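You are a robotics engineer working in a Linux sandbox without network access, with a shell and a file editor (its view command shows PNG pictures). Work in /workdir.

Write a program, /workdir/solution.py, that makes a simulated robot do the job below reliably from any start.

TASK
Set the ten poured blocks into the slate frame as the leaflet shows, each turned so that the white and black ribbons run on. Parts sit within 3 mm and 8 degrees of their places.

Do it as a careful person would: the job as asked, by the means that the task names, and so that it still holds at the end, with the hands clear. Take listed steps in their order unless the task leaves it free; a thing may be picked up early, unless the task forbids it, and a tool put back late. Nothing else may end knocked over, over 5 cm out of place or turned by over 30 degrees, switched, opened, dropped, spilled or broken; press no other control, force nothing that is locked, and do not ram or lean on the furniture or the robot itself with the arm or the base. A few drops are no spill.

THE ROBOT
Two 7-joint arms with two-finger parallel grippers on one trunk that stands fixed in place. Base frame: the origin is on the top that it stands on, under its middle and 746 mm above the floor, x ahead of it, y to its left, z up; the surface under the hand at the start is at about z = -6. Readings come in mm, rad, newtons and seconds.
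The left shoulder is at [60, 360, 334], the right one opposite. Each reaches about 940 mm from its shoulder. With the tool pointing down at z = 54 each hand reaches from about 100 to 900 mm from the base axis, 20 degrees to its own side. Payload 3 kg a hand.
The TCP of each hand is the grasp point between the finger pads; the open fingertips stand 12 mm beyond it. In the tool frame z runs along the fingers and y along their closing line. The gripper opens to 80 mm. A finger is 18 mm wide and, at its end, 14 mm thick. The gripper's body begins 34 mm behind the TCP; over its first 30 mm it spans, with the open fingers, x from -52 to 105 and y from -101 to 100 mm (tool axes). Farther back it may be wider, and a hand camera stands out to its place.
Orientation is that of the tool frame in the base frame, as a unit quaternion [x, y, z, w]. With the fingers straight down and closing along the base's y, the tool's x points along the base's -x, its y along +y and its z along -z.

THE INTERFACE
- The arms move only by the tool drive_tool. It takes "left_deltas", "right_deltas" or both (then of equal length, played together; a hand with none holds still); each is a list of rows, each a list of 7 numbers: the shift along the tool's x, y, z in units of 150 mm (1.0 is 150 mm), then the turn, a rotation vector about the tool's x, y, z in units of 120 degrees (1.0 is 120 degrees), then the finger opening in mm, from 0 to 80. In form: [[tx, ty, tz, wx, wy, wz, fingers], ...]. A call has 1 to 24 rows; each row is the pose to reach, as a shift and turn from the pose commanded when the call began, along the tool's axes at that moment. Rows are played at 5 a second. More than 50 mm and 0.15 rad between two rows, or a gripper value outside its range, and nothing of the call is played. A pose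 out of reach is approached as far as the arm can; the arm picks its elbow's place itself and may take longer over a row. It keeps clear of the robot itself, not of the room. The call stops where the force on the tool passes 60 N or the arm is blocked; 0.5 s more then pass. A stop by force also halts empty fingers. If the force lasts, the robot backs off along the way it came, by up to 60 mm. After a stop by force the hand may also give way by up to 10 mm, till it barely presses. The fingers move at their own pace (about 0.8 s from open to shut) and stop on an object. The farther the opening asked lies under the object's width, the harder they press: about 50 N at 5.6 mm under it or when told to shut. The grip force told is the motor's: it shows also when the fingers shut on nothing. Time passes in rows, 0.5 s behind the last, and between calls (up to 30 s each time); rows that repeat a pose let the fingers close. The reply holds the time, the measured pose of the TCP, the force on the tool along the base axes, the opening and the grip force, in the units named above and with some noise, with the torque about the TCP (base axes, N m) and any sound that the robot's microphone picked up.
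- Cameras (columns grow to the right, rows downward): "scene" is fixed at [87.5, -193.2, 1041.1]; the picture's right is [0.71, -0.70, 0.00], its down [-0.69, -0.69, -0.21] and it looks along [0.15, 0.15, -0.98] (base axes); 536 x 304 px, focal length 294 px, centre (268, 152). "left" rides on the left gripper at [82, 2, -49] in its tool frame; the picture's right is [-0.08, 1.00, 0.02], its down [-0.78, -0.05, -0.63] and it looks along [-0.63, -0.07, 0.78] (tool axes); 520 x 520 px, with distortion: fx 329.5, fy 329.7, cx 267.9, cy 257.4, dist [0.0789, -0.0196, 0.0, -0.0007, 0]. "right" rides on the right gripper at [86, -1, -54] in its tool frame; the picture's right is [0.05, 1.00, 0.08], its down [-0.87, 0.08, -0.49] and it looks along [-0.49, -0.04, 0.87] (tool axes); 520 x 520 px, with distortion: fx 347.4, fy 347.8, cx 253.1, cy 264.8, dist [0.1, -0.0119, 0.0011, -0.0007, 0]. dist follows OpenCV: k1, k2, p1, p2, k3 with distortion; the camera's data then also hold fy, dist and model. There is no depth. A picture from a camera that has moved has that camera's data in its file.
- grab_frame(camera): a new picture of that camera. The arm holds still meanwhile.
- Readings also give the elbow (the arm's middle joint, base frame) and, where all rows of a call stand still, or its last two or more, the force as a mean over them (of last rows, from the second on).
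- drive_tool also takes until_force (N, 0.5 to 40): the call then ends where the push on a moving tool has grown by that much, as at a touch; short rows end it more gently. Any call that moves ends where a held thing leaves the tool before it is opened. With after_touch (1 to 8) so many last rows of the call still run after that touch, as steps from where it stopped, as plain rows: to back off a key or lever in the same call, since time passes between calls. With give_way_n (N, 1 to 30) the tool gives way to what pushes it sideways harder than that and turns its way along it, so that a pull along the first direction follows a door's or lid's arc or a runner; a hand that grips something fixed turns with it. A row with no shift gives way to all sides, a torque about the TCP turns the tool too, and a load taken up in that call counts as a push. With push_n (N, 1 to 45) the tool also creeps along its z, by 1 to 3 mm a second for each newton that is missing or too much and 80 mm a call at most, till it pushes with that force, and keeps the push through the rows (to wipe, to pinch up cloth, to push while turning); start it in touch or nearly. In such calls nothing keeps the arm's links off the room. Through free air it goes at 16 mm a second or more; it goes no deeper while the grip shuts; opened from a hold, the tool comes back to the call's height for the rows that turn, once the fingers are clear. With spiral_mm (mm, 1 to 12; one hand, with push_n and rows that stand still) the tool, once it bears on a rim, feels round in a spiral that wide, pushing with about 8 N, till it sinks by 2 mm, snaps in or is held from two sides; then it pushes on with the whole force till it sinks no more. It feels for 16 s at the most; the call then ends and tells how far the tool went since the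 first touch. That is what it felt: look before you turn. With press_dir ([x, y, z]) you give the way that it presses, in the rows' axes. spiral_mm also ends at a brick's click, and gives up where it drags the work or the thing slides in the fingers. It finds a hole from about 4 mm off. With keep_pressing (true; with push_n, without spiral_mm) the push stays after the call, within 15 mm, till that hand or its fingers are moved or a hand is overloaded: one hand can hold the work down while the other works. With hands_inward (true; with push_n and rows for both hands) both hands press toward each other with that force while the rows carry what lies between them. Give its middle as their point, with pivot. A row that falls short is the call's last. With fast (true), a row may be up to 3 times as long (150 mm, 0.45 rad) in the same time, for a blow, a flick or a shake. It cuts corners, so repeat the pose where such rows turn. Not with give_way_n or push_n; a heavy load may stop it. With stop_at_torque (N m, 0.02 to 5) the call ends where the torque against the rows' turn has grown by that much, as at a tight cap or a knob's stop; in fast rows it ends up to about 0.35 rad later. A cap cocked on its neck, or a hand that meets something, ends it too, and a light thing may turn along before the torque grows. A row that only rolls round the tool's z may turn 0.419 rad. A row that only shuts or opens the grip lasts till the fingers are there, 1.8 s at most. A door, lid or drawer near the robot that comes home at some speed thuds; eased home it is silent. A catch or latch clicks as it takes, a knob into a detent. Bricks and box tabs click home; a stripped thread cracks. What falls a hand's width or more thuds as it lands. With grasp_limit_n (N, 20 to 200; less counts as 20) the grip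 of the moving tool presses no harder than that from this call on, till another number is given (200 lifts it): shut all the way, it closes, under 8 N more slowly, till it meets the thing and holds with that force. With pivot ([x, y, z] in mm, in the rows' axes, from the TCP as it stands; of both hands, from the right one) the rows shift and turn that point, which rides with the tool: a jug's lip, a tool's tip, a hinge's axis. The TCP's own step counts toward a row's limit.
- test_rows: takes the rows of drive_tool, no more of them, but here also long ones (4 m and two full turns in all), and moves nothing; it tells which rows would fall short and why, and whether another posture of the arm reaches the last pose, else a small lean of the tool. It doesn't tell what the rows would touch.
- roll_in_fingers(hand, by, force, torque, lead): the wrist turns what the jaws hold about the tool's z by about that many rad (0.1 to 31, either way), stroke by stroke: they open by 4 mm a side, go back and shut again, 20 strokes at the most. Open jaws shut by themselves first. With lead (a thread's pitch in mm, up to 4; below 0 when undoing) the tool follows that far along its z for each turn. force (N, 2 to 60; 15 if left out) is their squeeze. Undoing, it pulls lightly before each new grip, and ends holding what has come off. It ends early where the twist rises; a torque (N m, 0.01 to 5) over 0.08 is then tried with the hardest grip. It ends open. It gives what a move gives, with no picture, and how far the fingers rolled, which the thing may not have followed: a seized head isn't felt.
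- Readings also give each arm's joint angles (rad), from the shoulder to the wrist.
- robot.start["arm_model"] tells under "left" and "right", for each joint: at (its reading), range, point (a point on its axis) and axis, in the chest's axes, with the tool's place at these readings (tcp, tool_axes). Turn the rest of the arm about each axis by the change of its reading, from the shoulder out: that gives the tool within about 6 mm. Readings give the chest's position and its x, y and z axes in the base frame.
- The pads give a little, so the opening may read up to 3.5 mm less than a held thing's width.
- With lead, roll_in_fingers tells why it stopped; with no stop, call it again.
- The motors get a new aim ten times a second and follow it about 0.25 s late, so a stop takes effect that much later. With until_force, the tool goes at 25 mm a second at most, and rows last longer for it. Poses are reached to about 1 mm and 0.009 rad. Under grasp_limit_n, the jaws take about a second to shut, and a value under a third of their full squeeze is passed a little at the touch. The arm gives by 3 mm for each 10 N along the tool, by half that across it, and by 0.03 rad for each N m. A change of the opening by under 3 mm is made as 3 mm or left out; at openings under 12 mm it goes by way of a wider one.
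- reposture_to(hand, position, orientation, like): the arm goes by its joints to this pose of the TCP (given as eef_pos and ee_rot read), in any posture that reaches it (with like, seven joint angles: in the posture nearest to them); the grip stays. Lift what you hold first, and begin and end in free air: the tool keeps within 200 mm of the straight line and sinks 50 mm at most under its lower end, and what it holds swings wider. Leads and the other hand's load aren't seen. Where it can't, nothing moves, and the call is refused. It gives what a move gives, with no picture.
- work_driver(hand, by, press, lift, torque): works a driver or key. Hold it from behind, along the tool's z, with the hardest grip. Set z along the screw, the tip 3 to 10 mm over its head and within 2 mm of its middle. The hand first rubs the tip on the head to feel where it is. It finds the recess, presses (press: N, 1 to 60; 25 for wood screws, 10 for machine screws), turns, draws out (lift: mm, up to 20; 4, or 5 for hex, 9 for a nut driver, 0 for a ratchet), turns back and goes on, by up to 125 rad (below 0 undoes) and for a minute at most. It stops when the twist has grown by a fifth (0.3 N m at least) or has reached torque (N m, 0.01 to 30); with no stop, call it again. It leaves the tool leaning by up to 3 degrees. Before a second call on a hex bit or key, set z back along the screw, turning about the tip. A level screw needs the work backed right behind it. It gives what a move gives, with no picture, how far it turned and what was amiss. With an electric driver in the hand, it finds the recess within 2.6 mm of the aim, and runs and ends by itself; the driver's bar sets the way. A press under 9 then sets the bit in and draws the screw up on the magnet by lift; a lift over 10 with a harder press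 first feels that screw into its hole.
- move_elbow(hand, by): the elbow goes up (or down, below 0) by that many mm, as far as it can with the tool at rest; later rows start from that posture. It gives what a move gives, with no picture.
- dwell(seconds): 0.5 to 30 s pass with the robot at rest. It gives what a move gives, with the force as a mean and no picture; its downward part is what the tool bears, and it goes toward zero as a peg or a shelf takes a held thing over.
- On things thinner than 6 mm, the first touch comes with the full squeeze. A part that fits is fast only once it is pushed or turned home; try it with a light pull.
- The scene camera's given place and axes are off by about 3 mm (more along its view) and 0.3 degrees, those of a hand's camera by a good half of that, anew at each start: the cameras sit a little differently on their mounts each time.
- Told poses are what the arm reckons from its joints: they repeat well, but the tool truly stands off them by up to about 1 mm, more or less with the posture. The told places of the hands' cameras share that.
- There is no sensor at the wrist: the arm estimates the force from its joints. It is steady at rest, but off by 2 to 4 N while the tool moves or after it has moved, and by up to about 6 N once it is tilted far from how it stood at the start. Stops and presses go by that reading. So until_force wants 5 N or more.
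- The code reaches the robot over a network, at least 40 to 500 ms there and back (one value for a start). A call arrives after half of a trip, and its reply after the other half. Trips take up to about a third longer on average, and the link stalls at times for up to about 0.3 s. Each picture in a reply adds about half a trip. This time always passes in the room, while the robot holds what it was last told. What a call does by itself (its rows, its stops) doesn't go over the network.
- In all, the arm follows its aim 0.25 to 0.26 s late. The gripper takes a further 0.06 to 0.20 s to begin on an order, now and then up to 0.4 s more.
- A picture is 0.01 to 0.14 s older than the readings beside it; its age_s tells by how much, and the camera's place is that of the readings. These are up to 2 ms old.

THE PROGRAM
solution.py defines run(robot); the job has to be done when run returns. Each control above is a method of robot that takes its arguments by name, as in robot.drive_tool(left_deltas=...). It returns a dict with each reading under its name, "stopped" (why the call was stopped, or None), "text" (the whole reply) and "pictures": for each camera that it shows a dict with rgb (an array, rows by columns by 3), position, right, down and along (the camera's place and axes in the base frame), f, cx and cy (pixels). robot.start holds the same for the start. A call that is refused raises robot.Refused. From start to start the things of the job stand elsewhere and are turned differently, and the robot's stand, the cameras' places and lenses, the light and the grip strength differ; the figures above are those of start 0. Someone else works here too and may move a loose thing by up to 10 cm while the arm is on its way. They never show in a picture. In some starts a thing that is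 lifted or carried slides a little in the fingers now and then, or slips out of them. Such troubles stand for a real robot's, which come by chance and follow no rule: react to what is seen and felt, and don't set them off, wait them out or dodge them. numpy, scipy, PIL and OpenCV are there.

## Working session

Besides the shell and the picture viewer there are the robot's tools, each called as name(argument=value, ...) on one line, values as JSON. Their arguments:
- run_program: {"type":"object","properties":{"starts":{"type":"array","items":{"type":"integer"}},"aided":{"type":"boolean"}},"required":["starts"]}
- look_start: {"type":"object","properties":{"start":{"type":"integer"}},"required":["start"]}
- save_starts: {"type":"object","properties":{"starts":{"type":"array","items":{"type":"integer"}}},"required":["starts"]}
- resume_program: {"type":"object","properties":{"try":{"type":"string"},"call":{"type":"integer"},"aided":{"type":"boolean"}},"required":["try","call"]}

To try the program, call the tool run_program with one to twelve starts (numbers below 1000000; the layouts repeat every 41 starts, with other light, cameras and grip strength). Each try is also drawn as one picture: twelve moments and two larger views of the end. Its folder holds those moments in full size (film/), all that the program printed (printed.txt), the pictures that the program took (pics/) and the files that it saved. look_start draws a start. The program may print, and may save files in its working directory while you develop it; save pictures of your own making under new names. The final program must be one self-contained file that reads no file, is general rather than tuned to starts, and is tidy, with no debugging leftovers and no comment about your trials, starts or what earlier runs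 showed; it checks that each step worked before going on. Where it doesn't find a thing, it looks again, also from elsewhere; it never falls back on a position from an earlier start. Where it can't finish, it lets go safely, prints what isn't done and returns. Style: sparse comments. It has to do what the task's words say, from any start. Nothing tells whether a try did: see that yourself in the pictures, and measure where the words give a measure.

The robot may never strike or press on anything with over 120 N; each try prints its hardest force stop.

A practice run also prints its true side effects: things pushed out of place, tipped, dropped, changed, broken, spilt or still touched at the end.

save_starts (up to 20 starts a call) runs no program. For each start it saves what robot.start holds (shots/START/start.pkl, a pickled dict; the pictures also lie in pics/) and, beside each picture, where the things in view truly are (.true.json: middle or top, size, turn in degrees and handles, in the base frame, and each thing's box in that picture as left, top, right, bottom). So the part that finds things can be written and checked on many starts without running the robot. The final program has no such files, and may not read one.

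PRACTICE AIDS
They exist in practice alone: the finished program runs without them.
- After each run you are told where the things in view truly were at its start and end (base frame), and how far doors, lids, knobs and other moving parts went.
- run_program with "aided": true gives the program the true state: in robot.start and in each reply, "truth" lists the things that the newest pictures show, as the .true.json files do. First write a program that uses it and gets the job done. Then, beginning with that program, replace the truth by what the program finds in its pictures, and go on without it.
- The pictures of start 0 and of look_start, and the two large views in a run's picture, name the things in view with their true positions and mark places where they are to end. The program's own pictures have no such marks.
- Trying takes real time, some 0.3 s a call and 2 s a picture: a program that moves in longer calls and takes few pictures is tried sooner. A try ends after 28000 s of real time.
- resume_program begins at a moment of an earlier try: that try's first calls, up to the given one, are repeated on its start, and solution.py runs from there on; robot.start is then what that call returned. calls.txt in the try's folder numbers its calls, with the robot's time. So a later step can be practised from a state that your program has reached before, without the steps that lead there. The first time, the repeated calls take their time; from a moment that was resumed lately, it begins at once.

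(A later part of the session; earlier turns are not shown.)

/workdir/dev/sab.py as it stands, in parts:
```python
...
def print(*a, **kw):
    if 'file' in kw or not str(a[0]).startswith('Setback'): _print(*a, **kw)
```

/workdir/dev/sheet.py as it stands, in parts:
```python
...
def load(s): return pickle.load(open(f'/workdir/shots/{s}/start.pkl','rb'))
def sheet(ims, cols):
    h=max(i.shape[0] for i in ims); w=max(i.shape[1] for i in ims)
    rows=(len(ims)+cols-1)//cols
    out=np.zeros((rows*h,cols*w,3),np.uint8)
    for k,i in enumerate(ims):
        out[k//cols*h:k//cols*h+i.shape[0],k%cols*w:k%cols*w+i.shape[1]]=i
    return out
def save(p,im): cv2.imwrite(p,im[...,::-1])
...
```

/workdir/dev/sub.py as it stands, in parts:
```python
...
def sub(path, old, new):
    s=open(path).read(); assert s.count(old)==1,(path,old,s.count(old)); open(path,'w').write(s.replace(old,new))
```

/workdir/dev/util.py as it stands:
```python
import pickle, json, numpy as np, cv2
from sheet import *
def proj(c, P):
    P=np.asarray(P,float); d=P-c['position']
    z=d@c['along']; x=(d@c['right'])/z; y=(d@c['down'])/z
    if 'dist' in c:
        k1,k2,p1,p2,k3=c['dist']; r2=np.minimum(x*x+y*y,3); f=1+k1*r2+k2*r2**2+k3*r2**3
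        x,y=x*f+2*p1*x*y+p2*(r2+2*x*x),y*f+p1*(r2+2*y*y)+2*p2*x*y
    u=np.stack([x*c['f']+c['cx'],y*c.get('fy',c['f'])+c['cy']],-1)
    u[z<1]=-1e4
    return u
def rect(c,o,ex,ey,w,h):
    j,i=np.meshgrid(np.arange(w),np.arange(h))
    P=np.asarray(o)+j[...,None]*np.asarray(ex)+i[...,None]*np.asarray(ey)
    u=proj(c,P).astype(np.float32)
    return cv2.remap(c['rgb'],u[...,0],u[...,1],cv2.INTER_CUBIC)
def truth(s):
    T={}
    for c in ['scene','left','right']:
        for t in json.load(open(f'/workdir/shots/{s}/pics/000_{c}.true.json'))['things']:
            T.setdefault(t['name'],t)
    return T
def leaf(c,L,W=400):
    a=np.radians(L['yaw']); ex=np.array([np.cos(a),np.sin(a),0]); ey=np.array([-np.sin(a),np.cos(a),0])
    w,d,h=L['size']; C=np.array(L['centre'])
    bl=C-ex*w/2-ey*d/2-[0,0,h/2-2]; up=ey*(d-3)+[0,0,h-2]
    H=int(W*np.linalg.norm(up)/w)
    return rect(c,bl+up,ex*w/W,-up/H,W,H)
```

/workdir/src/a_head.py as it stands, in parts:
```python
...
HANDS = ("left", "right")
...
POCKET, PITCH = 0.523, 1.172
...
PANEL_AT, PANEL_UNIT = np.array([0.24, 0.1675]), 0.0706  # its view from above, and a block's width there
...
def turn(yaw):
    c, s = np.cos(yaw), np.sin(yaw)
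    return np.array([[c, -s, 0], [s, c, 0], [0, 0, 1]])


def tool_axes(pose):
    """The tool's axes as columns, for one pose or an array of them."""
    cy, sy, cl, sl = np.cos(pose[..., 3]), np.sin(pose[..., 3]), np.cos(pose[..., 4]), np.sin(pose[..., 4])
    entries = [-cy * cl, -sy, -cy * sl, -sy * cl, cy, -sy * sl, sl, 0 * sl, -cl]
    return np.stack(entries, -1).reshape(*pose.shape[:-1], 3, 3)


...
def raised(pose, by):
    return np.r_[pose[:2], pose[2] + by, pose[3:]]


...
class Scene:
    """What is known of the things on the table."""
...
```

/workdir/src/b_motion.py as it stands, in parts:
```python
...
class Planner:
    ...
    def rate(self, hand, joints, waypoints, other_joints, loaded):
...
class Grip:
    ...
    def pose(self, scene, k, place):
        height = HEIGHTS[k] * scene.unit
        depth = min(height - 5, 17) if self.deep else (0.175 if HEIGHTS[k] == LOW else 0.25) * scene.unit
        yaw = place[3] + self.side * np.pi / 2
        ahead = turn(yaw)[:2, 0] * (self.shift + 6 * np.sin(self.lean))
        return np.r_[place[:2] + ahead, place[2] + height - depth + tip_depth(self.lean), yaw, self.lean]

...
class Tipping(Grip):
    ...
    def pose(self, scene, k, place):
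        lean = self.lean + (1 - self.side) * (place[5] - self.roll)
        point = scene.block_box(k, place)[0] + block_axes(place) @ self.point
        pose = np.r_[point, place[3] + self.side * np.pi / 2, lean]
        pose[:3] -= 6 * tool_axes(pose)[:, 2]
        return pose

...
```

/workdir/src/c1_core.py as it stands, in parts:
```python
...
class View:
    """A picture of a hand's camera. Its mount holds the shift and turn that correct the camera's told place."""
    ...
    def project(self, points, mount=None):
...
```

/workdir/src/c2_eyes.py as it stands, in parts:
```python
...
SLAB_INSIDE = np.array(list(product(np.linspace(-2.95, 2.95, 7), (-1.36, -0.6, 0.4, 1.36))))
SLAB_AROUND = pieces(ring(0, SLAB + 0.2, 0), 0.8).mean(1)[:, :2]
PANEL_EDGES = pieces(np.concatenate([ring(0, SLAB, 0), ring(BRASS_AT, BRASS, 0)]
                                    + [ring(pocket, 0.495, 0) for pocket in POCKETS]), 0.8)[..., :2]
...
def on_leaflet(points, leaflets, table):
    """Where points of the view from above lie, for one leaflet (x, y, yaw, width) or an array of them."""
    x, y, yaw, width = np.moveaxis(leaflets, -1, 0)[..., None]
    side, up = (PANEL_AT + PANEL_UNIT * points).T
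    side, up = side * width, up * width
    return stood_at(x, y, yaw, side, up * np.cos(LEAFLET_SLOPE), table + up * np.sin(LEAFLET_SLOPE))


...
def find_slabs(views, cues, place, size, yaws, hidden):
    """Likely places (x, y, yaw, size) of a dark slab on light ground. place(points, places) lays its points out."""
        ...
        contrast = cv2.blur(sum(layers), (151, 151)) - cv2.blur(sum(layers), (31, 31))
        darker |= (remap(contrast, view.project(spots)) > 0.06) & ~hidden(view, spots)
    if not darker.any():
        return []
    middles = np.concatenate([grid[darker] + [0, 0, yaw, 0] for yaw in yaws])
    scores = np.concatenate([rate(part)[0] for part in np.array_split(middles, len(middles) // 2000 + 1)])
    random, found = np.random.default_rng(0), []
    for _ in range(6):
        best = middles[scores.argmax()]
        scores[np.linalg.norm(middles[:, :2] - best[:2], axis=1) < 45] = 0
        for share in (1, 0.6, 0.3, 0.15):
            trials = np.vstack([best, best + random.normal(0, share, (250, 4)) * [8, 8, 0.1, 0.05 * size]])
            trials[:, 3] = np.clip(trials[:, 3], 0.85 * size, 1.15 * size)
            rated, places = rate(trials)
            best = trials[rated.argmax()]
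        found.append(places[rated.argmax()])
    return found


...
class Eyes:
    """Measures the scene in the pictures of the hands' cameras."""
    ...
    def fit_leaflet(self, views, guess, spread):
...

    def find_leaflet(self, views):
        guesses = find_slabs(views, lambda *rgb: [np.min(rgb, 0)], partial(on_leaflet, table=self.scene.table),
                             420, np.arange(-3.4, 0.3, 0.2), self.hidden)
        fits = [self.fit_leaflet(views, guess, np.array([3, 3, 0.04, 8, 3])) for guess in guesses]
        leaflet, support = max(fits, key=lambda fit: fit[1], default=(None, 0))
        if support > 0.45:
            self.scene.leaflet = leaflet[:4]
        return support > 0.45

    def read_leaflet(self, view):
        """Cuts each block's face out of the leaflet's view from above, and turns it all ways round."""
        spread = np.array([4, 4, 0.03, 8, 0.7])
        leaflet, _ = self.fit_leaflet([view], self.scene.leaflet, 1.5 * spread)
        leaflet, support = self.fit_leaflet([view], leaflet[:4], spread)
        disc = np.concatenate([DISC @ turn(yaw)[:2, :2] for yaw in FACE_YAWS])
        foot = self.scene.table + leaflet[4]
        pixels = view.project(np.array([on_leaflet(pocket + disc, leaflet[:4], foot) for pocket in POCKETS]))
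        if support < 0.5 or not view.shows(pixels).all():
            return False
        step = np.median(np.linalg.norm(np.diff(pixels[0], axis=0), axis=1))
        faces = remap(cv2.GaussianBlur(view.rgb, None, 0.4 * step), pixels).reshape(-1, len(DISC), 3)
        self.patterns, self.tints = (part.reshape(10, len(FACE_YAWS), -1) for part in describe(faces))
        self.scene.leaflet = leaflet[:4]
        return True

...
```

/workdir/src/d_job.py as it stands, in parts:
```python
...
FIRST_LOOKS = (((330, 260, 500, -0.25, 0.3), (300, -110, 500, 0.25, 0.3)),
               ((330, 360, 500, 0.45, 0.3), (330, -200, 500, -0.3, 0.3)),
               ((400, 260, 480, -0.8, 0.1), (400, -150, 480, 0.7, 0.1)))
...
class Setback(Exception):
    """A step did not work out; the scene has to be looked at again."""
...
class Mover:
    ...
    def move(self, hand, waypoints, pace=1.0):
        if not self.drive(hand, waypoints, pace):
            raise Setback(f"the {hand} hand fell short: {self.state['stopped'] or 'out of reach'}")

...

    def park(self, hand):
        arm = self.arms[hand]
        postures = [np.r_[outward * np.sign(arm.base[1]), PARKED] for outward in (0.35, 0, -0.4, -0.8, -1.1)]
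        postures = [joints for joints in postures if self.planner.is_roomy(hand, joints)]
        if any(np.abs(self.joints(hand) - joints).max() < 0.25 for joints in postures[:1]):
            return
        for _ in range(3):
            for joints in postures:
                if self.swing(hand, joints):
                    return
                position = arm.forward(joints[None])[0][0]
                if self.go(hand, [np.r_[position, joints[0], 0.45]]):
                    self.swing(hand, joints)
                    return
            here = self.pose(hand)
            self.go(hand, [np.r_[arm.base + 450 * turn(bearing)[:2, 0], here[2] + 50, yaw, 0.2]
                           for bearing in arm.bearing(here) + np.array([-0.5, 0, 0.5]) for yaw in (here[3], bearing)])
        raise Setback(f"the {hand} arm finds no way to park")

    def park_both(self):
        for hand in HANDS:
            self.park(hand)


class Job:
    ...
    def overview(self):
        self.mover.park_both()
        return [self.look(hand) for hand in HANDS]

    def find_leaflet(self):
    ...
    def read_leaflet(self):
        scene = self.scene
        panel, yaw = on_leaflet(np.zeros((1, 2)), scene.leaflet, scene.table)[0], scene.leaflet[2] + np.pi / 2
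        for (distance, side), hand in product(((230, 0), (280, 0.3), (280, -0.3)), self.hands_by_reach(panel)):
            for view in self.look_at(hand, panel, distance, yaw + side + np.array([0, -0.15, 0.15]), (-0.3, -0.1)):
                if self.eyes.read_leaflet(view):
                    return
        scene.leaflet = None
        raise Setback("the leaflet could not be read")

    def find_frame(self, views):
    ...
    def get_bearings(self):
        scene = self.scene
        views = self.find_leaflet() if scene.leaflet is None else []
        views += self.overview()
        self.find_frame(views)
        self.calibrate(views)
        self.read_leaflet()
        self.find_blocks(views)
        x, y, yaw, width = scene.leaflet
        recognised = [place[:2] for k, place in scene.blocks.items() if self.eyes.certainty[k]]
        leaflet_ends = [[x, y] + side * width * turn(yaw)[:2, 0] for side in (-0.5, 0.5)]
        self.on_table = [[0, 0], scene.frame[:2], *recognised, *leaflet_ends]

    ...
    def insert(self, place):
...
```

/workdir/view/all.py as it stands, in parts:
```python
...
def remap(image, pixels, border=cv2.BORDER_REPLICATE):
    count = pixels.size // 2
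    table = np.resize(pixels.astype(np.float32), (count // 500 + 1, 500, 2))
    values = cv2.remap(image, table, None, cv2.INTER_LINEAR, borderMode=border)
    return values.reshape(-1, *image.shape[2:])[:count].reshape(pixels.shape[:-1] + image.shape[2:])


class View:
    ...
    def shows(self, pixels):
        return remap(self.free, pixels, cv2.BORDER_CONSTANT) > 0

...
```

View /workdir/view/l1005.png

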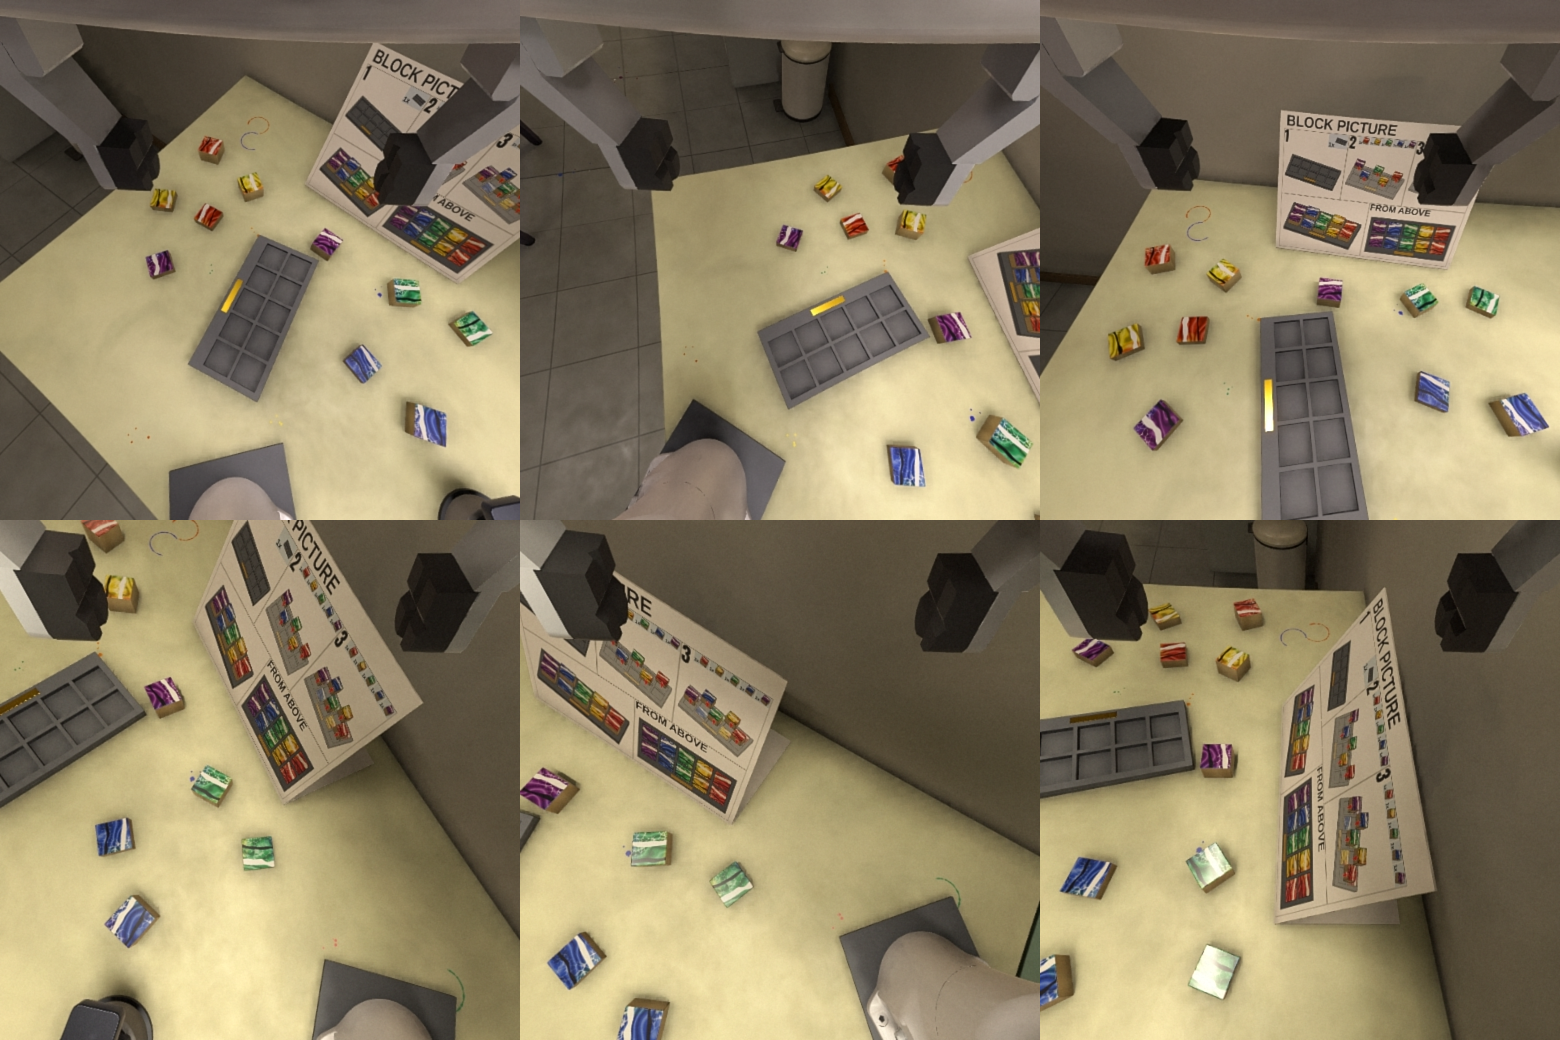

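save_starts(starts=[1005])

```text
shots/1005: start.pkl, pics/000_scene.true.json, pics/000_right.true.json, pics/000_left.true.json
```

```bash
cd /workdir && cat > dev/t38.py <<'E'
import sys,glob,pickle,json; sys.path.insert(0,'/workdir/dev')
from util import load,truth,sheet,save
exec(''.join(open('/workdir/src/'+f).read() for f in ('a_head.py','b_motion.py','c1_core.py','c2_eyes.py','d_job.py')))
np.set_printoptions(suppress=True,precision=3,linewidth=200)
class R: pass
def job(s):
    r=R(); r.start=load(s); return Job(r)
def pic_view(J,f):
    p=json.load(open(f[:-3]+'json')); p['rgb']=cv2.imread(f)[...,::-1]; h='left' if 'left' in f else 'right'
    st=J.mover.robot.start; c=st['pictures'][h]
    A0=np.array([c[n] for n in('right','down','along')]); A=np.array([p[n] for n in('right','down','along')])
    M=A.T@A0
    state={h+'_eef_pos':p['position']+M@(np.array(st[h+'_eef_pos'])-c['position']),h+'_ee_rot':Rotation.from_matrix(M@Rotation.from_quat(st[h+'_ee_rot']).as_matrix()).as_quat(),h+'_opening':80}
    return View(p,h,state,np.zeros(6))
def true_leaflet(L):
    a=np.radians(L['yaw']); return np.r_[np.array(L['centre'][:2])-turn(a)[:2,1]*L['size'][1]/2,a,L['size'][0]]
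if __name__=='__main__':
    J=job(1005); E=J.eyes; S=J.scene
    fs=sorted(glob.glob('/workdir/runs/049_start1005/pics/*.png'))[3:]
    T=true_leaflet(truth(1005)['leaflet']); print(T,truth(1005)['leaflet'])
    for n in (2,4,6):
        views=[pic_view(J,f) for f in fs[:n]]
        g=find_slabs(views, lambda *rgb: [np.min(rgb, 0)], partial(on_leaflet, table=S.table),420, np.arange(-3.4, 0.3, 0.2), E.hidden)
        for x in g+[T]: print(n,x,*E.fit_leaflet(views,x,np.array([3,3,.04,8,3])))
    ims=[]
    for n in ('171_right','175_left','180_right','185_left','189_right','195_left'):
        v=pic_view(J,f'/workdir/runs/049_start1005/pics/{n}.png'); S.table=-7
        sp=np.array([4,4,.03,8,.7]); l,_=E.fit_leaflet([v],T,1.5*sp); l,s=E.fit_leaflet([v],l[:4],sp); print(n,l,s)
        im=cv2.resize(v.rgb.astype(np.uint8),None,fx=3,fy=3,interpolation=cv2.INTER_CUBIC)
        e=v.project(on_leaflet(PANEL_EDGES.reshape(-1,2),l[:4],S.table+l[4])).reshape(-1,2,2)*3+1
        for a,b in e: cv2.line(im,tuple(np.int32(a*16)),tuple(np.int32(b*16)),(0,255,255),1,cv2.LINE_AA,4)
        c=np.int32(e.mean((0,1))); ims.append(im[max(0,c[1]-230):c[1]+230,max(0,c[0]-450):c[0]+450][::-1,::-1])
    save('/workdir/view/l1005b.png',sheet(ims,2))
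E
python dev/t38.py
```

```text
[517.361 -26.057  -2.461 392.   ] {'name': 'leaflet', 'centre': [574.0, -96.0, 117.0], 'size': [392.0, 180.0, 248.0], 'yaw': -141.0, 'tilt': 0, 'foot_top_z': [-7.0, 241.0], 'box': [319, 33, 472, 189]}
2 [494.298 -44.635  -2.464 377.908] [490.286 -46.708  -2.461 390.267  -5.262] 0.42110342100567855
2 [674.005  81.003  -2.567 357.   ] [673.421  81.961  -2.559 357.796   6.004] 0.36148005671257316
2 [940.231 135.255  -2.371 407.365] [938.179 136.798  -2.347 418.094   2.184] 0.22355568792381614
2 [860.74   85.765  -2.628 389.456] [862.777  81.471  -2.601 386.61    2.991] 0.22947016015501276
2 [452.893 -75.525  -2.45  382.78 ] [458.515 -71.888  -2.449 389.131  -5.102] 0.31766811167014614
2 [821.337 406.578  -0.841 378.637] [820.738 404.157  -0.85  377.048  -1.266] 0.24180089270666963
2 [517.361 -26.057  -2.461 392.   ] [517.859 -22.718  -2.467 393.494  -2.384] 0.5532248736878567
4 [494.509 -45.306  -2.47  377.604] [494.476 -43.399  -2.457 390.05   -6.059] 0.43366626751995024
4 [676.189  83.457  -2.564 367.823] [677.77   87.971  -2.535 369.547   2.855] 0.328053846167909
4 [940.231 135.255  -2.371 407.365] [938.077 135.16   -2.341 416.775  -0.417] 0.2248922678118564
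4 [860.74   85.765  -2.628 389.456] [862.94   81.347  -2.604 386.216   3.423] 0.2346994232656213
4 [ 497.074 -249.054   -2.28   393.289] [ 498.519 -243.614   -2.283  378.386   -2.344] 0.223583570662212
4 [453.936 -75.593  -2.451 382.288] [464.363 -67.928  -2.456 387.536  -4.853] 0.3665398092433524
4 [517.361 -26.057  -2.461 392.   ] [519.679 -22.411  -2.458 392.945  -5.911] 0.5948206962981557
6 [506.519 -22.601  -2.436 429.398] [512.203 -16.815  -2.447 429.052   0.639] 0.4121555925741238
6 [671.78   82.123  -2.564 363.415] [671.517  81.188  -2.562 356.163   7.514] 0.3519028815854682
6 [765.999 472.435  -0.849 364.532] [767.478 474.345  -0.853 360.584  -4.575] 0.24259288071976726
6 [325.237 237.407  -0.63  425.901] [316.774 237.42   -0.706 427.919  -3.281] 0.24493178751357936
6 [936.101 122.034  -2.444 414.616] [929.291 121.838  -2.466 416.107   6.338] 0.25276457393559104
6 [ 494.195 -249.412   -2.259  389.093] [ 493.655 -250.64    -2.3    381.76    -1.793] 0.22883100667766565
6 [517.361 -26.057  -2.461 392.   ] [516.998 -22.946  -2.46  391.016  -2.602] 0.5612331799842564
171_right [517.584 -23.53   -2.458 393.73    0.002] 0.692384984315976
175_left [516.597 -23.754  -2.458 389.691  -0.002] 0.6841293679790419
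180_right [517.731 -23.27   -2.458 393.382   0.002] 0.6775972214157225
185_left [516.27  -23.373  -2.458 389.612  -0.002] 0.6741342130168684
189_right [517.287 -23.926  -2.457 393.307   0.   ] 0.6842665415881584
195_left [515.982 -23.735  -2.457 389.548  -0.002] 0.682305489831147
```

View /workdir/view/l1005b.png

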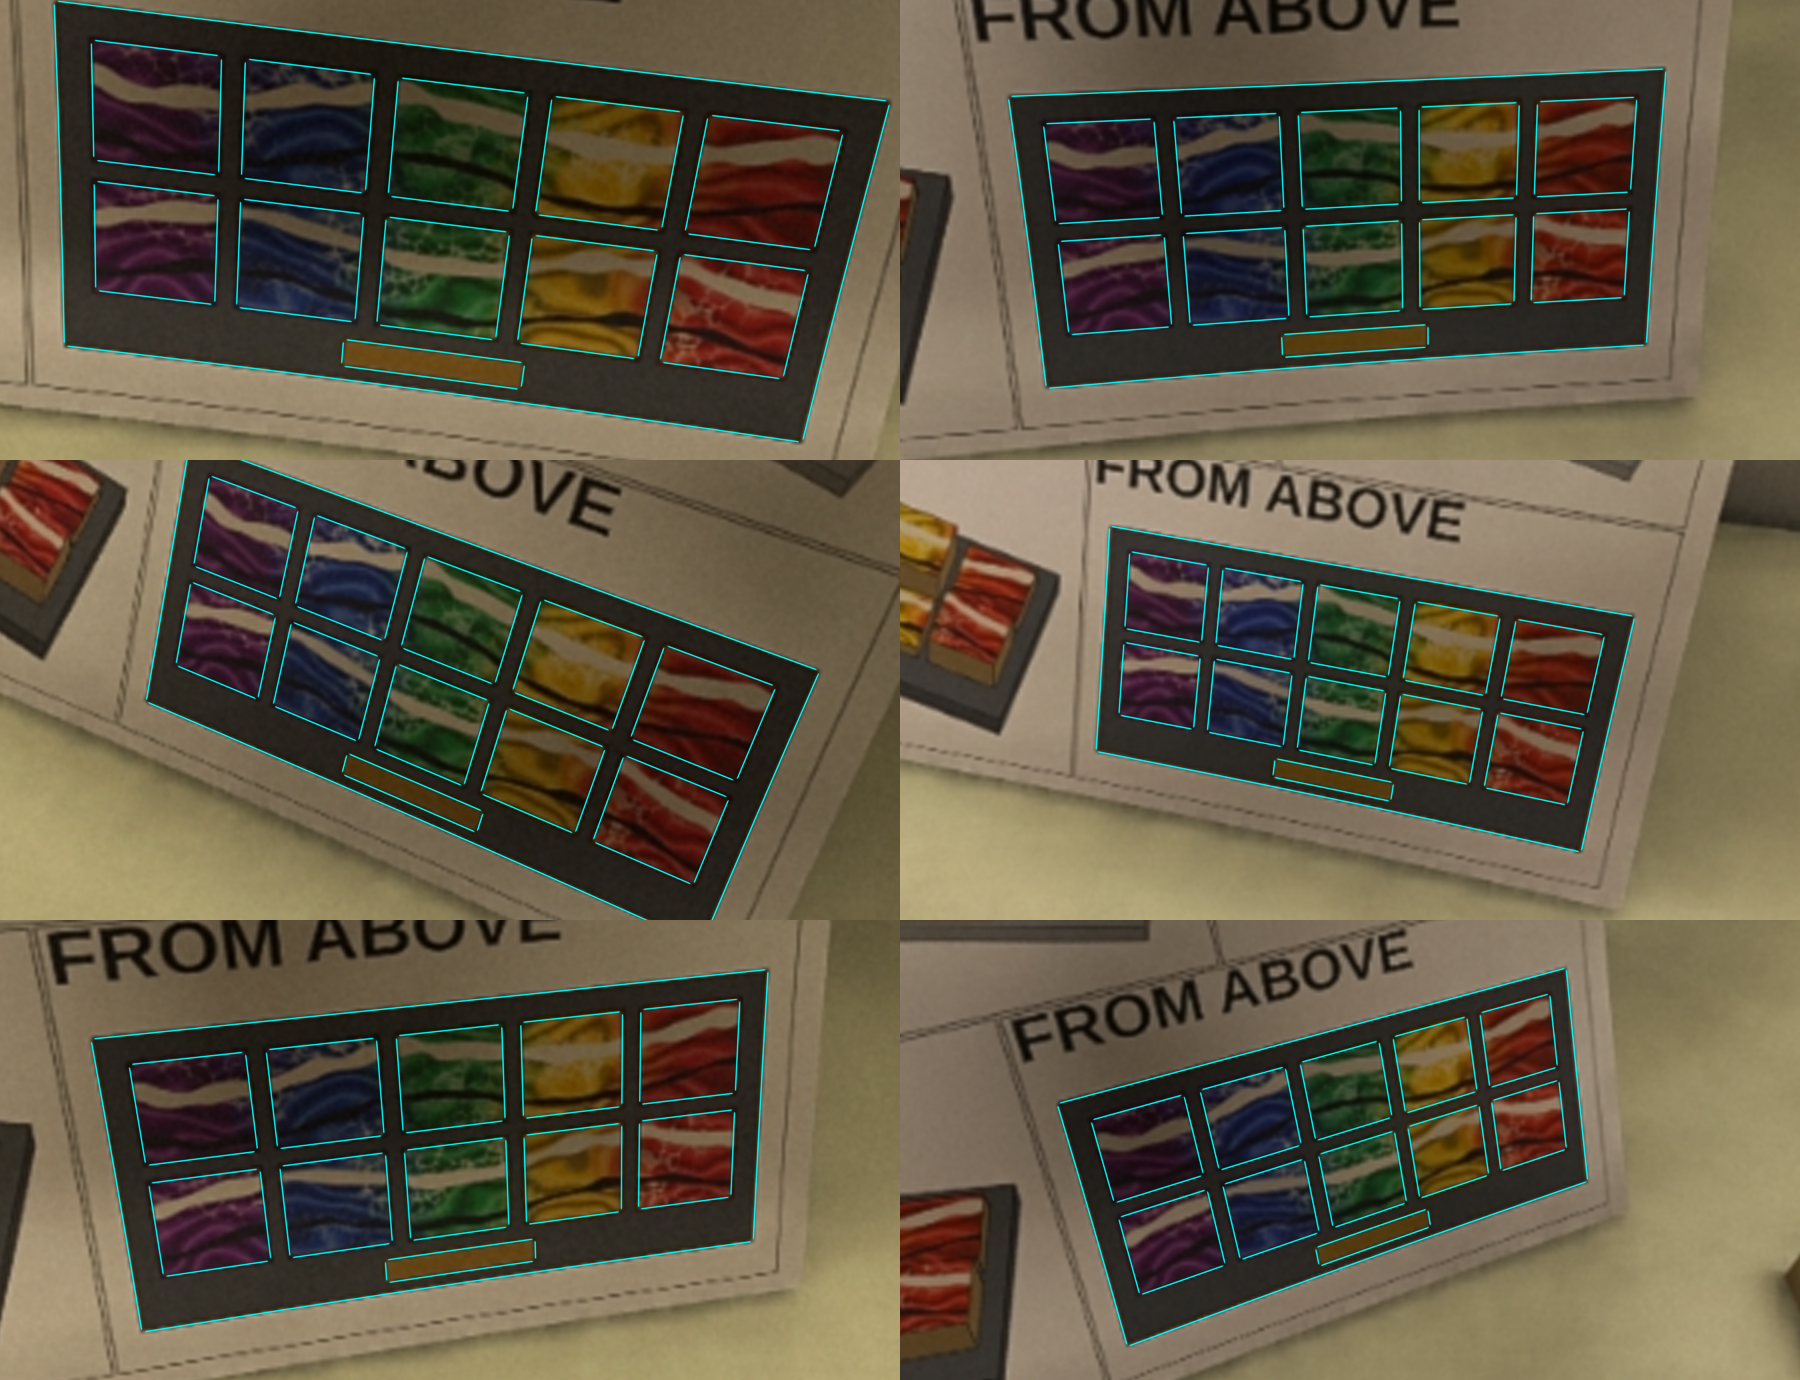

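```bash
cd /workdir && sed -n 268,392p src/c2_eyes.py; cat > dev/t39.py <<'E'
from t38 import *
J=job(1005); E=J.eyes; S=J.scene
fs=sorted(glob.glob('/workdir/runs/049_start1005/pics/*.png'))[3:]
T=np.array([517.3,-23.5,-2.458,392])
views=[pic_view(J,f) for f in fs[:2]]
place=partial(on_leaflet, table=S.table)
points = np.vstack([SLAB_INSIDE, SLAB_AROUND])
pattern = np.r_[-np.ones(len(SLAB_INSIDE)), np.ones(len(SLAB_AROUND))].astype(np.float32)
print(len(SLAB_INSIDE),len(SLAB_AROUND))
for v in views:
    im=cv2.GaussianBlur(v.log.min(2),None,1.5)
    contrast = cv2.blur(im, (151, 151)) - cv2.blur(im, (31, 31))
    for dy in (-6,-3,0,3,6):
        row=[]
        for dx in range(-40,41,8):
            P=T+np.r_[turn(T[2])[:2,:2]@[dx,dy],0,0]; px=v.project(place(points,P)); seen=v.shows(px)
            row.append(np.corrcoef(remap(im,px)[seen],pattern[seen])[0,1])
        print(v.hand,dy,np.array(row))
    print('seen',np.array([v.shows(v.project(place(points,T+np.r_[turn(T[2])[:2,0]*dx,0,0]))).mean() for dx in range(-40,41,8)]))
    print('contrast',np.array([remap(contrast,v.project(place(np.zeros((1,2)),T+np.r_[turn(T[2])[:2,0]*dx,0,0])))[0] for dx in range(-40,41,8)]))
E
cd dev; python t39.py
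```

```text
    def track_frame(self, views, in_doubt=False):
        """Measures the frame anew near its known place, making sure that it isn't a whole pocket off."""
        known, spread = self.known_frame(), np.array([1.2, 1.2, 0.7, 0.008, 0])
        frame, support = self.fit_frame(views, known, spread, 800, 8)
        far, far_support = self.fit_frame(views, known, np.array([3.5, 3.5, 0.7, 0.025, 0]), 5000, 26)
        if far_support > support + (0 if in_doubt else 0.08):
            frame, support = self.fit_frame(views, far, spread, 0, 4)
        slips = [np.r_[turn(frame[3] + side * np.pi / 2)[:, 0] * PITCH * frame[4], 0, 0] for side in range(4)]
        rival = max(self.fit_frame(views, frame + slip, spread, 0, 4)[1] for slip in slips)
        found = support > max(0.55, rival - 0.07)
        if found:
            self.adopt_frame(frame)
        return found

    def find_frame(self, views):
        scene = self.scene
        guesses = find_slabs(views, lambda r, g, b: [r, r - b], partial(on_frame, table=scene.table),
                             scene.unit, np.arange(0, np.pi, 0.2), self.hidden)
        guesses = [np.array([x, y, scene.table, yaw + way_round, unit if scene.frame is None else scene.unit])
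                   for x, y, yaw, unit in guesses[:4] for way_round in (0, np.pi)]
        spread = np.array([3, 3, 3, 0.03, 1] if scene.frame is None else [4, 4, 0.7, 0.04, 0])
        if scene.frame is not None:
            guesses.append(self.known_frame())
        for view in views if scene.seated else []:
            for _, k, place in self.sightings(view, scene.seated, TABLE_CORNERS, FLOOR)[:3]:
                origin = place[:3] - turn(place[3]) @ [*POCKETS[k], FLOOR] * scene.unit
                guesses.append(np.r_[origin, place[3], scene.unit])
        fits = [self.fit_frame(views, guess, spread, 1500, 8) for guess in guesses]
        if not fits:
            return False
        frame, support = self.unslipped(views, *max(fits, key=lambda fit: fit[1]), spread)
        if support > 0.6:
            self.adopt_frame(frame)
        return support > 0.6

    def unslipped(self, views, frame, support, spread):
        """The pockets also fit a column or a row off, or turned end for end: picks the best of these."""
        fits = [(frame, support)]
        for column, row, flipped in product(range(-2, 3), (-1, 0, 1), (0, 1)):
            shift = turn(frame[3]) @ [column * PITCH, row * PITCH + flipped * POCKETS[:2, 1].sum(), 0] * frame[4]
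            fits.append(self.fit_frame(views, frame + np.r_[shift, flipped * np.pi, 0], spread, 0, 4))
        return self.fit_frame(views, max(fits, key=lambda fit: fit[1])[0], spread, 500, 6)

    def calibrate(self, views):
        """Fits the frame's place and size together with both cameras' mounts."""
        frame, sights = self.known_frame(), []
        for view in views:
            edges = self.frame_edges(view, frame)
            if len(edges) < 70:
                continue
            near, _ = self.fit_frame([view], frame, np.array([3, 3, 4, 0.015, 0]), 3000, 14)
            laid = self.lay(edges, near)
            mount, support = fit_edges([view], lambda mount: [view.project(laid, mount)], view.mount, 2 * MOUNT_SPREAD)
            if support > 0.7:
                points = edges[::len(edges) // 20, 0]
                sights.append((view, points, view.project(self.lay(points, near), mount)))
        if len(sights) < 5:
            return False
        guess = np.r_[frame, np.zeros(12 + 6 * len(sights))]
        spread = np.r_[10, 10, 10, 0.1, 3, MOUNT_SPREAD, MOUNT_SPREAD, np.tile(POSE_SPREAD, len(sights))]

        def misses(change):
            values = guess + change * spread
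            mounts = dict(zip(HANDS, values[5:17].reshape(2, 6)))
            errors = [view.project(self.lay(points, values), mounts[view.hand] + slack) - pixels
                      for (view, points, pixels), slack in zip(sights, values[17:].reshape(-1, 6))]
            return np.append(change, np.vstack(errors) / 0.15)

        values = guess + least_squares(misses, np.zeros(len(guess)), loss="soft_l1", f_scale=2).x * spread
        self.adopt_frame(values[:5])
        for mount, value in zip(self.mounts.values(), values[5:17].reshape(2, 6)):
            mount[:] = value
        return True

    # ---- the blocks

    def sightings(self, view, ks, region, level):
        """(likeness, number, place) wherever the faces of these blocks may show in a region; best first."""
        scene, found = self.scene, []
        step, underside = scene.unit / FACE_STEPS, scene.table + level * scene.unit
        columns, rows = np.int32((region[1] - region[0]) / step)
        offsets = np.int32(np.round(DISC * FACE_STEPS))
        disc = np.zeros((FACE_STEPS, FACE_STEPS), np.uint8)
        disc[tuple((offsets + FACE_STEPS // 2).T)] = 1
        for height in {HEIGHTS[k] for k in ks}:
            origin = np.append(region[0], underside + height * scene.unit)
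            image, valid = view.flatten(origin, np.array([step, 0, 0]), np.array([0, step, 0]), columns, rows)
            detail = cv2.blur(np.abs(image - cv2.blur(image, (7, 7))).mean(-1), (9, 9))
            detail /= cv2.blur(image.mean(-1) + 10, (9, 9))
            y, x = np.nonzero(cv2.erode(np.uint8(valid), disc, borderValue=0) & (detail > 0.03))
            spots = origin + np.column_stack([x, y, 0 * x]) * step
            usable = (view.steepness(spots) > 0.35) & ~self.behind_leaflet(view, spots)
            x, y, spots = x[usable], y[usable], spots[usable]
            if not len(x):
                continue
            patterns, tints = describe(image[y[:, None] + offsets[:, 1], x[:, None] + offsets[:, 0]])
            for k in (k for k in ks if HEIGHTS[k] == height):
                likeness, tint = patterns @ self.patterns[k].T, self.tints[k, 0]
                best = likeness.max(1) * np.clip(0.7 + tints @ tint / (tint @ tint), 0, 1)
                yaws = FACE_YAWS[likeness.argmax(1)]
                for _ in range(2):
                    i = best.argmax()
                    found.append((best[i], k, np.r_[spots[i, :2], underside, yaws[i], 0, 0]))
                    best[np.linalg.norm(spots - spots[i], axis=1) < scene.unit] = -1
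        return sorted((sighting for sighting in found if sighting[0] > POSSIBLE), key=lambda sighting: -sighting[0])

    def shown_edges(self, view, k, centre, axes, without):
        """The visible pieces of a block's edges, in its own axes."""
        slab, slab_half, slab_yaw = self.scene.frame_box()
        edges = block_edges(HEIGHTS[k], (view.eye - centre) @ axes / self.scene.unit) * self.scene.unit
        laid = edges @ axes.T + centre
        covered = self.hidden(view, laid, [k, *without])
        covered |= behind_box(laid, view.eye, slab, slab_half + [0, 0, 0.5], turn(slab_yaw))
        return edges[~covered.any(1)]

    def fit_block(self, views, k, centre, axes, ways, spread, tries, reach, without=()):
        """Fits block k, shifting it along and turning it about the ways. Returns its middle, axes and support."""
        for tries, reach in ((tries, reach), (0, 4)):
            shown = [self.shown_edges(view, k, centre, axes, without) for view in views]
            if sum(map(len, shown)) < 10:
                return centre, axes, 0.0

            def moved(change):
                return centre + ways @ change[:3], Rotation.from_rotvec(ways @ change[3:]).as_matrix() @ axes

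28 24
left -6 [0.47  0.43  0.535 0.611 0.749 0.878 0.727 0.665 0.75  0.612 0.538]
left -3 [0.495 0.465 0.591 0.638 0.76  0.917 0.763 0.68  0.761 0.662 0.561]
left 0 [0.444 0.423 0.545 0.591 0.701 0.878 0.732 0.624 0.698 0.666 0.525]
left 3 [0.329 0.385 0.399 0.452 0.52  0.698 0.595 0.486 0.52  0.516 0.408]
left 6 [0.211 0.227 0.191 0.231 0.288 0.45  0.394 0.295 0.295 0.317 0.227]
seen [0.635 0.673 0.654 0.673 0.712 0.731 0.769 0.769 0.808 0.846 0.865]
contrast [0.352 0.351 0.364 0.386 0.421 0.477 0.543 0.6   0.642 0.682 0.717]
right -6 [0.188 0.182 0.226 0.262 0.356 0.536 0.437 0.288 0.337 0.309 0.267]
right -3 [0.375 0.376 0.466 0.52  0.643 0.842 0.668 0.551 0.605 0.52  0.476]
right 0 [0.429 0.473 0.556 0.599 0.753 0.934 0.703 0.628 0.7   0.587 0.54 ]
right 3 [0.337 0.399 0.444 0.487 0.669 0.806 0.546 0.51  0.591 0.478 0.436]
right 6 [0.119 0.147 0.156 0.2   0.395 0.428 0.217 0.226 0.273 0.21  0.205]
seen [1. 1. 1. 1. 1. 1. 1. 1. 1. 1. 1.]
contrast [0.442 0.441 0.454 0.475 0.506 0.545 0.589 0.635 0.679 0.707 0.727]
```

```bash
cd /workdir/dev && cp -r ../src bak/src_049 && python - <<'E'
from sub import *
sub(C, '''        best = middles[scores.argmax()]
        scores[np.linalg.norm(middles[:, :2] - best[:2], axis=1) < 45] = 0
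        for share in (1, 0.6, 0.3, 0.15):
            trials = np.vstack([best, best + random.normal(0, share, (250, 4)) * [8, 8, 0.1, 0.05 * size]])
            trials[:, 3] = np.clip(trials[:, 3], 0.85 * size, 1.15 * size)
            rated, places = rate(trials)
            best = trials[rated.argmax()]
        found.append(places[rated.argmax()])
''', '''        near = np.linalg.norm(middles[:, :2] - middles[scores.argmax(), :2], axis=1) < 45
        trials, rated = middles[near], scores[near]
        scores[near] = 0
        for keep, share in ((30, 1), (20, 0.6), (8, 0.3), (2, 0.15)):
            trials = trials[np.resize(np.argsort(-rated)[:keep], 600)]
            trials[keep:] += random.normal(0, share, (600 - keep, 4)) * [8, 8, 0.1, 0.05 * size]
            trials[:, 3] = np.clip(trials[:, 3], 0.85 * size, 1.15 * size)
            rated, places = rate(trials)
        found.append(places[rated.argmax()])
''')
sub(C, '''    def find_leaflet(self, views):
        guesses = find_slabs(views, lambda *rgb: [np.min(rgb, 0)], partial(on_leaflet, table=self.scene.table),
                             420, np.arange(-3.4, 0.3, 0.2), self.hidden)
        fits = [self.fit_leaflet(views, guess, np.array([3, 3, 0.04, 8, 3])) for guess in guesses]
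        leaflet, support = max(fits, key=lambda fit: fit[1], default=(None, 0))
        if support > 0.45:
''', '''    def best_leaflet(self, views, guesses, spread):
        """The best fit near the guesses, making sure that it isn't whole columns of blocks off."""
        for _ in range(2):
            leaflet, support = max((self.fit_leaflet(views, guess, spread) for guess in guesses), key=lambda fit: fit[1])
            column = np.append(turn(leaflet[2])[:, 0], 0) * PITCH * PANEL_UNIT * leaflet[3]
            guesses = [leaflet[:4] + count * column for count in range(-2, 3)]
        return leaflet, support

    def find_leaflet(self, views):
        guesses = find_slabs(views, lambda *rgb: [np.min(rgb, 0)], partial(on_leaflet, table=self.scene.table),
                             420, np.arange(-3.4, 0.3, 0.2), lambda view, spots: ~view.shows(view.project(spots)))
        if not guesses:
            return False
        leaflet, support = self.best_leaflet(views, guesses, np.array([3, 3, 0.04, 8, 3]))
        if support > 0.45:
''')
sub(C, '''        leaflet, _ = self.fit_leaflet([view], self.scene.leaflet, 1.5 * spread)
''', '''        leaflet, _ = self.best_leaflet([view], [self.scene.leaflet], 1.5 * spread)
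''')
sub(D, '''        for hand in HANDS:
            mover.move(hand, [raised(mover.pose(hand), max(0, 430 - mover.pose(hand)[2]))])
        for left, right in FIRST_LOOKS:
''', '''        mover.park_both()
        for left, right in FIRST_LOOKS:
''')
sub(D, '''        scene.leaflet = None
        raise Setback("the leaflet could not be read")
''', '''        raise Setback("the leaflet could not be read")
''')
sub(D, '''        views = self.find_leaflet() if scene.leaflet is None else []
        views += self.overview()
''', '''        views = self.find_leaflet() + self.overview()
''')
sub(D, '''    def park(self, hand):
        arm = self.arms[hand]
''', '''    def park(self, hand):
        """Takes an arm out of the way; only straight up while no leaflet tells where the wall may be."""
        if self.scene.leaflet is None:
            return self.move(hand, [raised(self.pose(hand), max(0, 430 - self.pose(hand)[2]))])
        arm = self.arms[hand]
''')
E
cat > t40.py <<'E'
import sys,os
os.environ['OMP_NUM_THREADS']=os.environ['OPENBLAS_NUM_THREADS']='1'
import glob,pickle,json,re; sys.path.insert(0,'/workdir/dev')
from util import load,truth
SRC=sys.argv[1]
exec(''.join(open(SRC+'/'+f).read() for f in ('a_head.py','b_motion.py','c1_core.py','c2_eyes.py','d_job.py')))
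cv2.setNumThreads(1)
np.set_printoptions(suppress=True,precision=2,linewidth=200)
def view(f,pose):
    p=json.load(open(f[:-3]+'json')); p['rgb']=cv2.imread(f)[...,::-1]; h='left' if 'left' in f else 'right'; pose=np.array(pose,float)
    if np.linalg.norm(p['position']-pose[:3]-tool_axes(pose)@[84,0,-52])>25: return None
    return View(p,h,{h+'_eef_pos':pose[:3],h+'_ee_rot':Rotation.from_matrix(tool_axes(pose)).as_quat(),h+'_opening':80},np.zeros(6))
def one(a):
    s,fs=a
    views=[view(f,p) for f,p in zip(fs,FIRST_LOOKS[0])]
    if None in views or s%41==40: return None
    L=truth(s%41)['leaflet']; a=np.radians(L['yaw']); T=np.r_[np.array(L['centre'][:2])-turn(a)[:2,1]*L['size'][1]/2,a,L['size'][0]]
    E=Eyes(None,Scene()); fits=[]; f0=E.fit_leaflet
    def f(*a): r=f0(*a); fits.append(r); return r
    E.fit_leaflet=f; ok=E.find_leaflet(views)
    mid=lambda l:on_leaflet(np.zeros((1,2)),l[:4],0)[0]
    good=[r[1] for r in fits if np.linalg.norm(mid(r[0])-mid(T))<12]; bad=[r[1] for r in fits if np.linalg.norm(mid(r[0])-mid(T))>=12]
    return s,ok,max(good,default=0),max(bad,default=0),np.linalg.norm(mid(fits[0][0])-mid(T)),(E.scene.leaflet-T)*[1,1,57,1] if ok else None
if __name__=='__main__':
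    D={}
    for d in sorted(glob.glob('/workdir/runs/*_start*')):
        m=re.search(r'start(\d+)$',d); fs=sorted(glob.glob(d+'/pics/*.png'))[3:5]
        if m and len(fs)==2 and 'left' in fs[0] and 'right' in fs[1]: D[int(m.group(1))]=fs
    from multiprocessing import Pool
    R=[r for r in Pool(os.cpu_count()).map(one,sorted(D.items())) if r]
    print(len(R),'not ok',[r[0] for r in R if not r[1]],'first guess off',[r[0] for r in R if r[4]>12])
    for r in sorted(R,key=lambda r:r[2]-r[3])[:8]: print(r[0],r[1],np.array(r[2:5]),r[5])
    print('good',np.percentile([r[2] for r in R],[0,2,10,50]),'bad',np.percentile([r[3] for r in R],[50,90,100]),'err',np.abs([r[5] for r in R if r[1]]).max(0))
E
nproc; time python t40.py bak/src_049; time python t40.py ../src
```

```text
2
106 not ok [1005] first guess off [3, 23, 35, 41, 123, 124, 125, 126, 127, 132, 135, 145, 146, 237, 241, 243, 412, 422, 449, 821, 829, 843, 1005]
1005 False [ 0.    0.42 33.64] None
25 True [0.51 0.4  5.52] [-8.84 -0.8   1.95 -2.78]
242 True [0.6  0.48 7.18] [-6.44 -3.6   0.17 -6.91]
61 True [0.58 0.45 5.16] [-2.96  1.35 -0.43 -6.82]
136 True [0.53 0.41 0.9 ] [-1.03  0.19  0.05  0.75]
129 True [0.53 0.4  3.27] [-3.91 -1.4   0.42 -1.61]
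150 True [0.57 0.44 3.16] [ 0.56  2.59 -0.09 -2.59]
18 True [0.57 0.44 3.48] [-2.88  0.43  0.14 -4.  ]
good [0.   0.52 0.54 0.61] bad [0.39 0.44 0.5 ] err [9.57 5.93 1.95 9.86]
106 not ok [] first guess off [3, 23, 35, 41, 123, 124, 125, 126, 127, 132, 135, 145, 146, 237, 241, 243, 412, 422, 449, 821, 829, 843]
62 True [0.57 0.55 7.51] [-12.56   4.93   0.5  -11.02]
1001 True [0.54 0.44 5.05] [-4.15  2.66  0.   -3.22]
843 True [  0.65   0.55 190.04] [-0.48 -1.55 -0.05 -2.18]
61 True [0.58 0.47 5.17] [-2.99  1.46 -0.43 -6.37]
39 True [0.6  0.49 3.8 ] [-2.82 -1.93 -0.35 -2.39]
23 True [  0.62   0.51 186.54] [-6.55 -5.38  0.15 -4.49]
428 True [0.53 0.42 6.89] [-2.08 -1.55 -0.21 -3.13]
25 True [0.5  0.39 5.52] [-9.   -0.68  1.95 -2.33]
good [0.5  0.54 0.55 0.62] bad [0.44 0.49 0.55] err [12.56  5.73  1.95 11.02]
real	0m23.833s
user	0m41.775s
sys	0m4.037s

real	0m35.145s
user	1m4.070s
sys	0m4.525s
```

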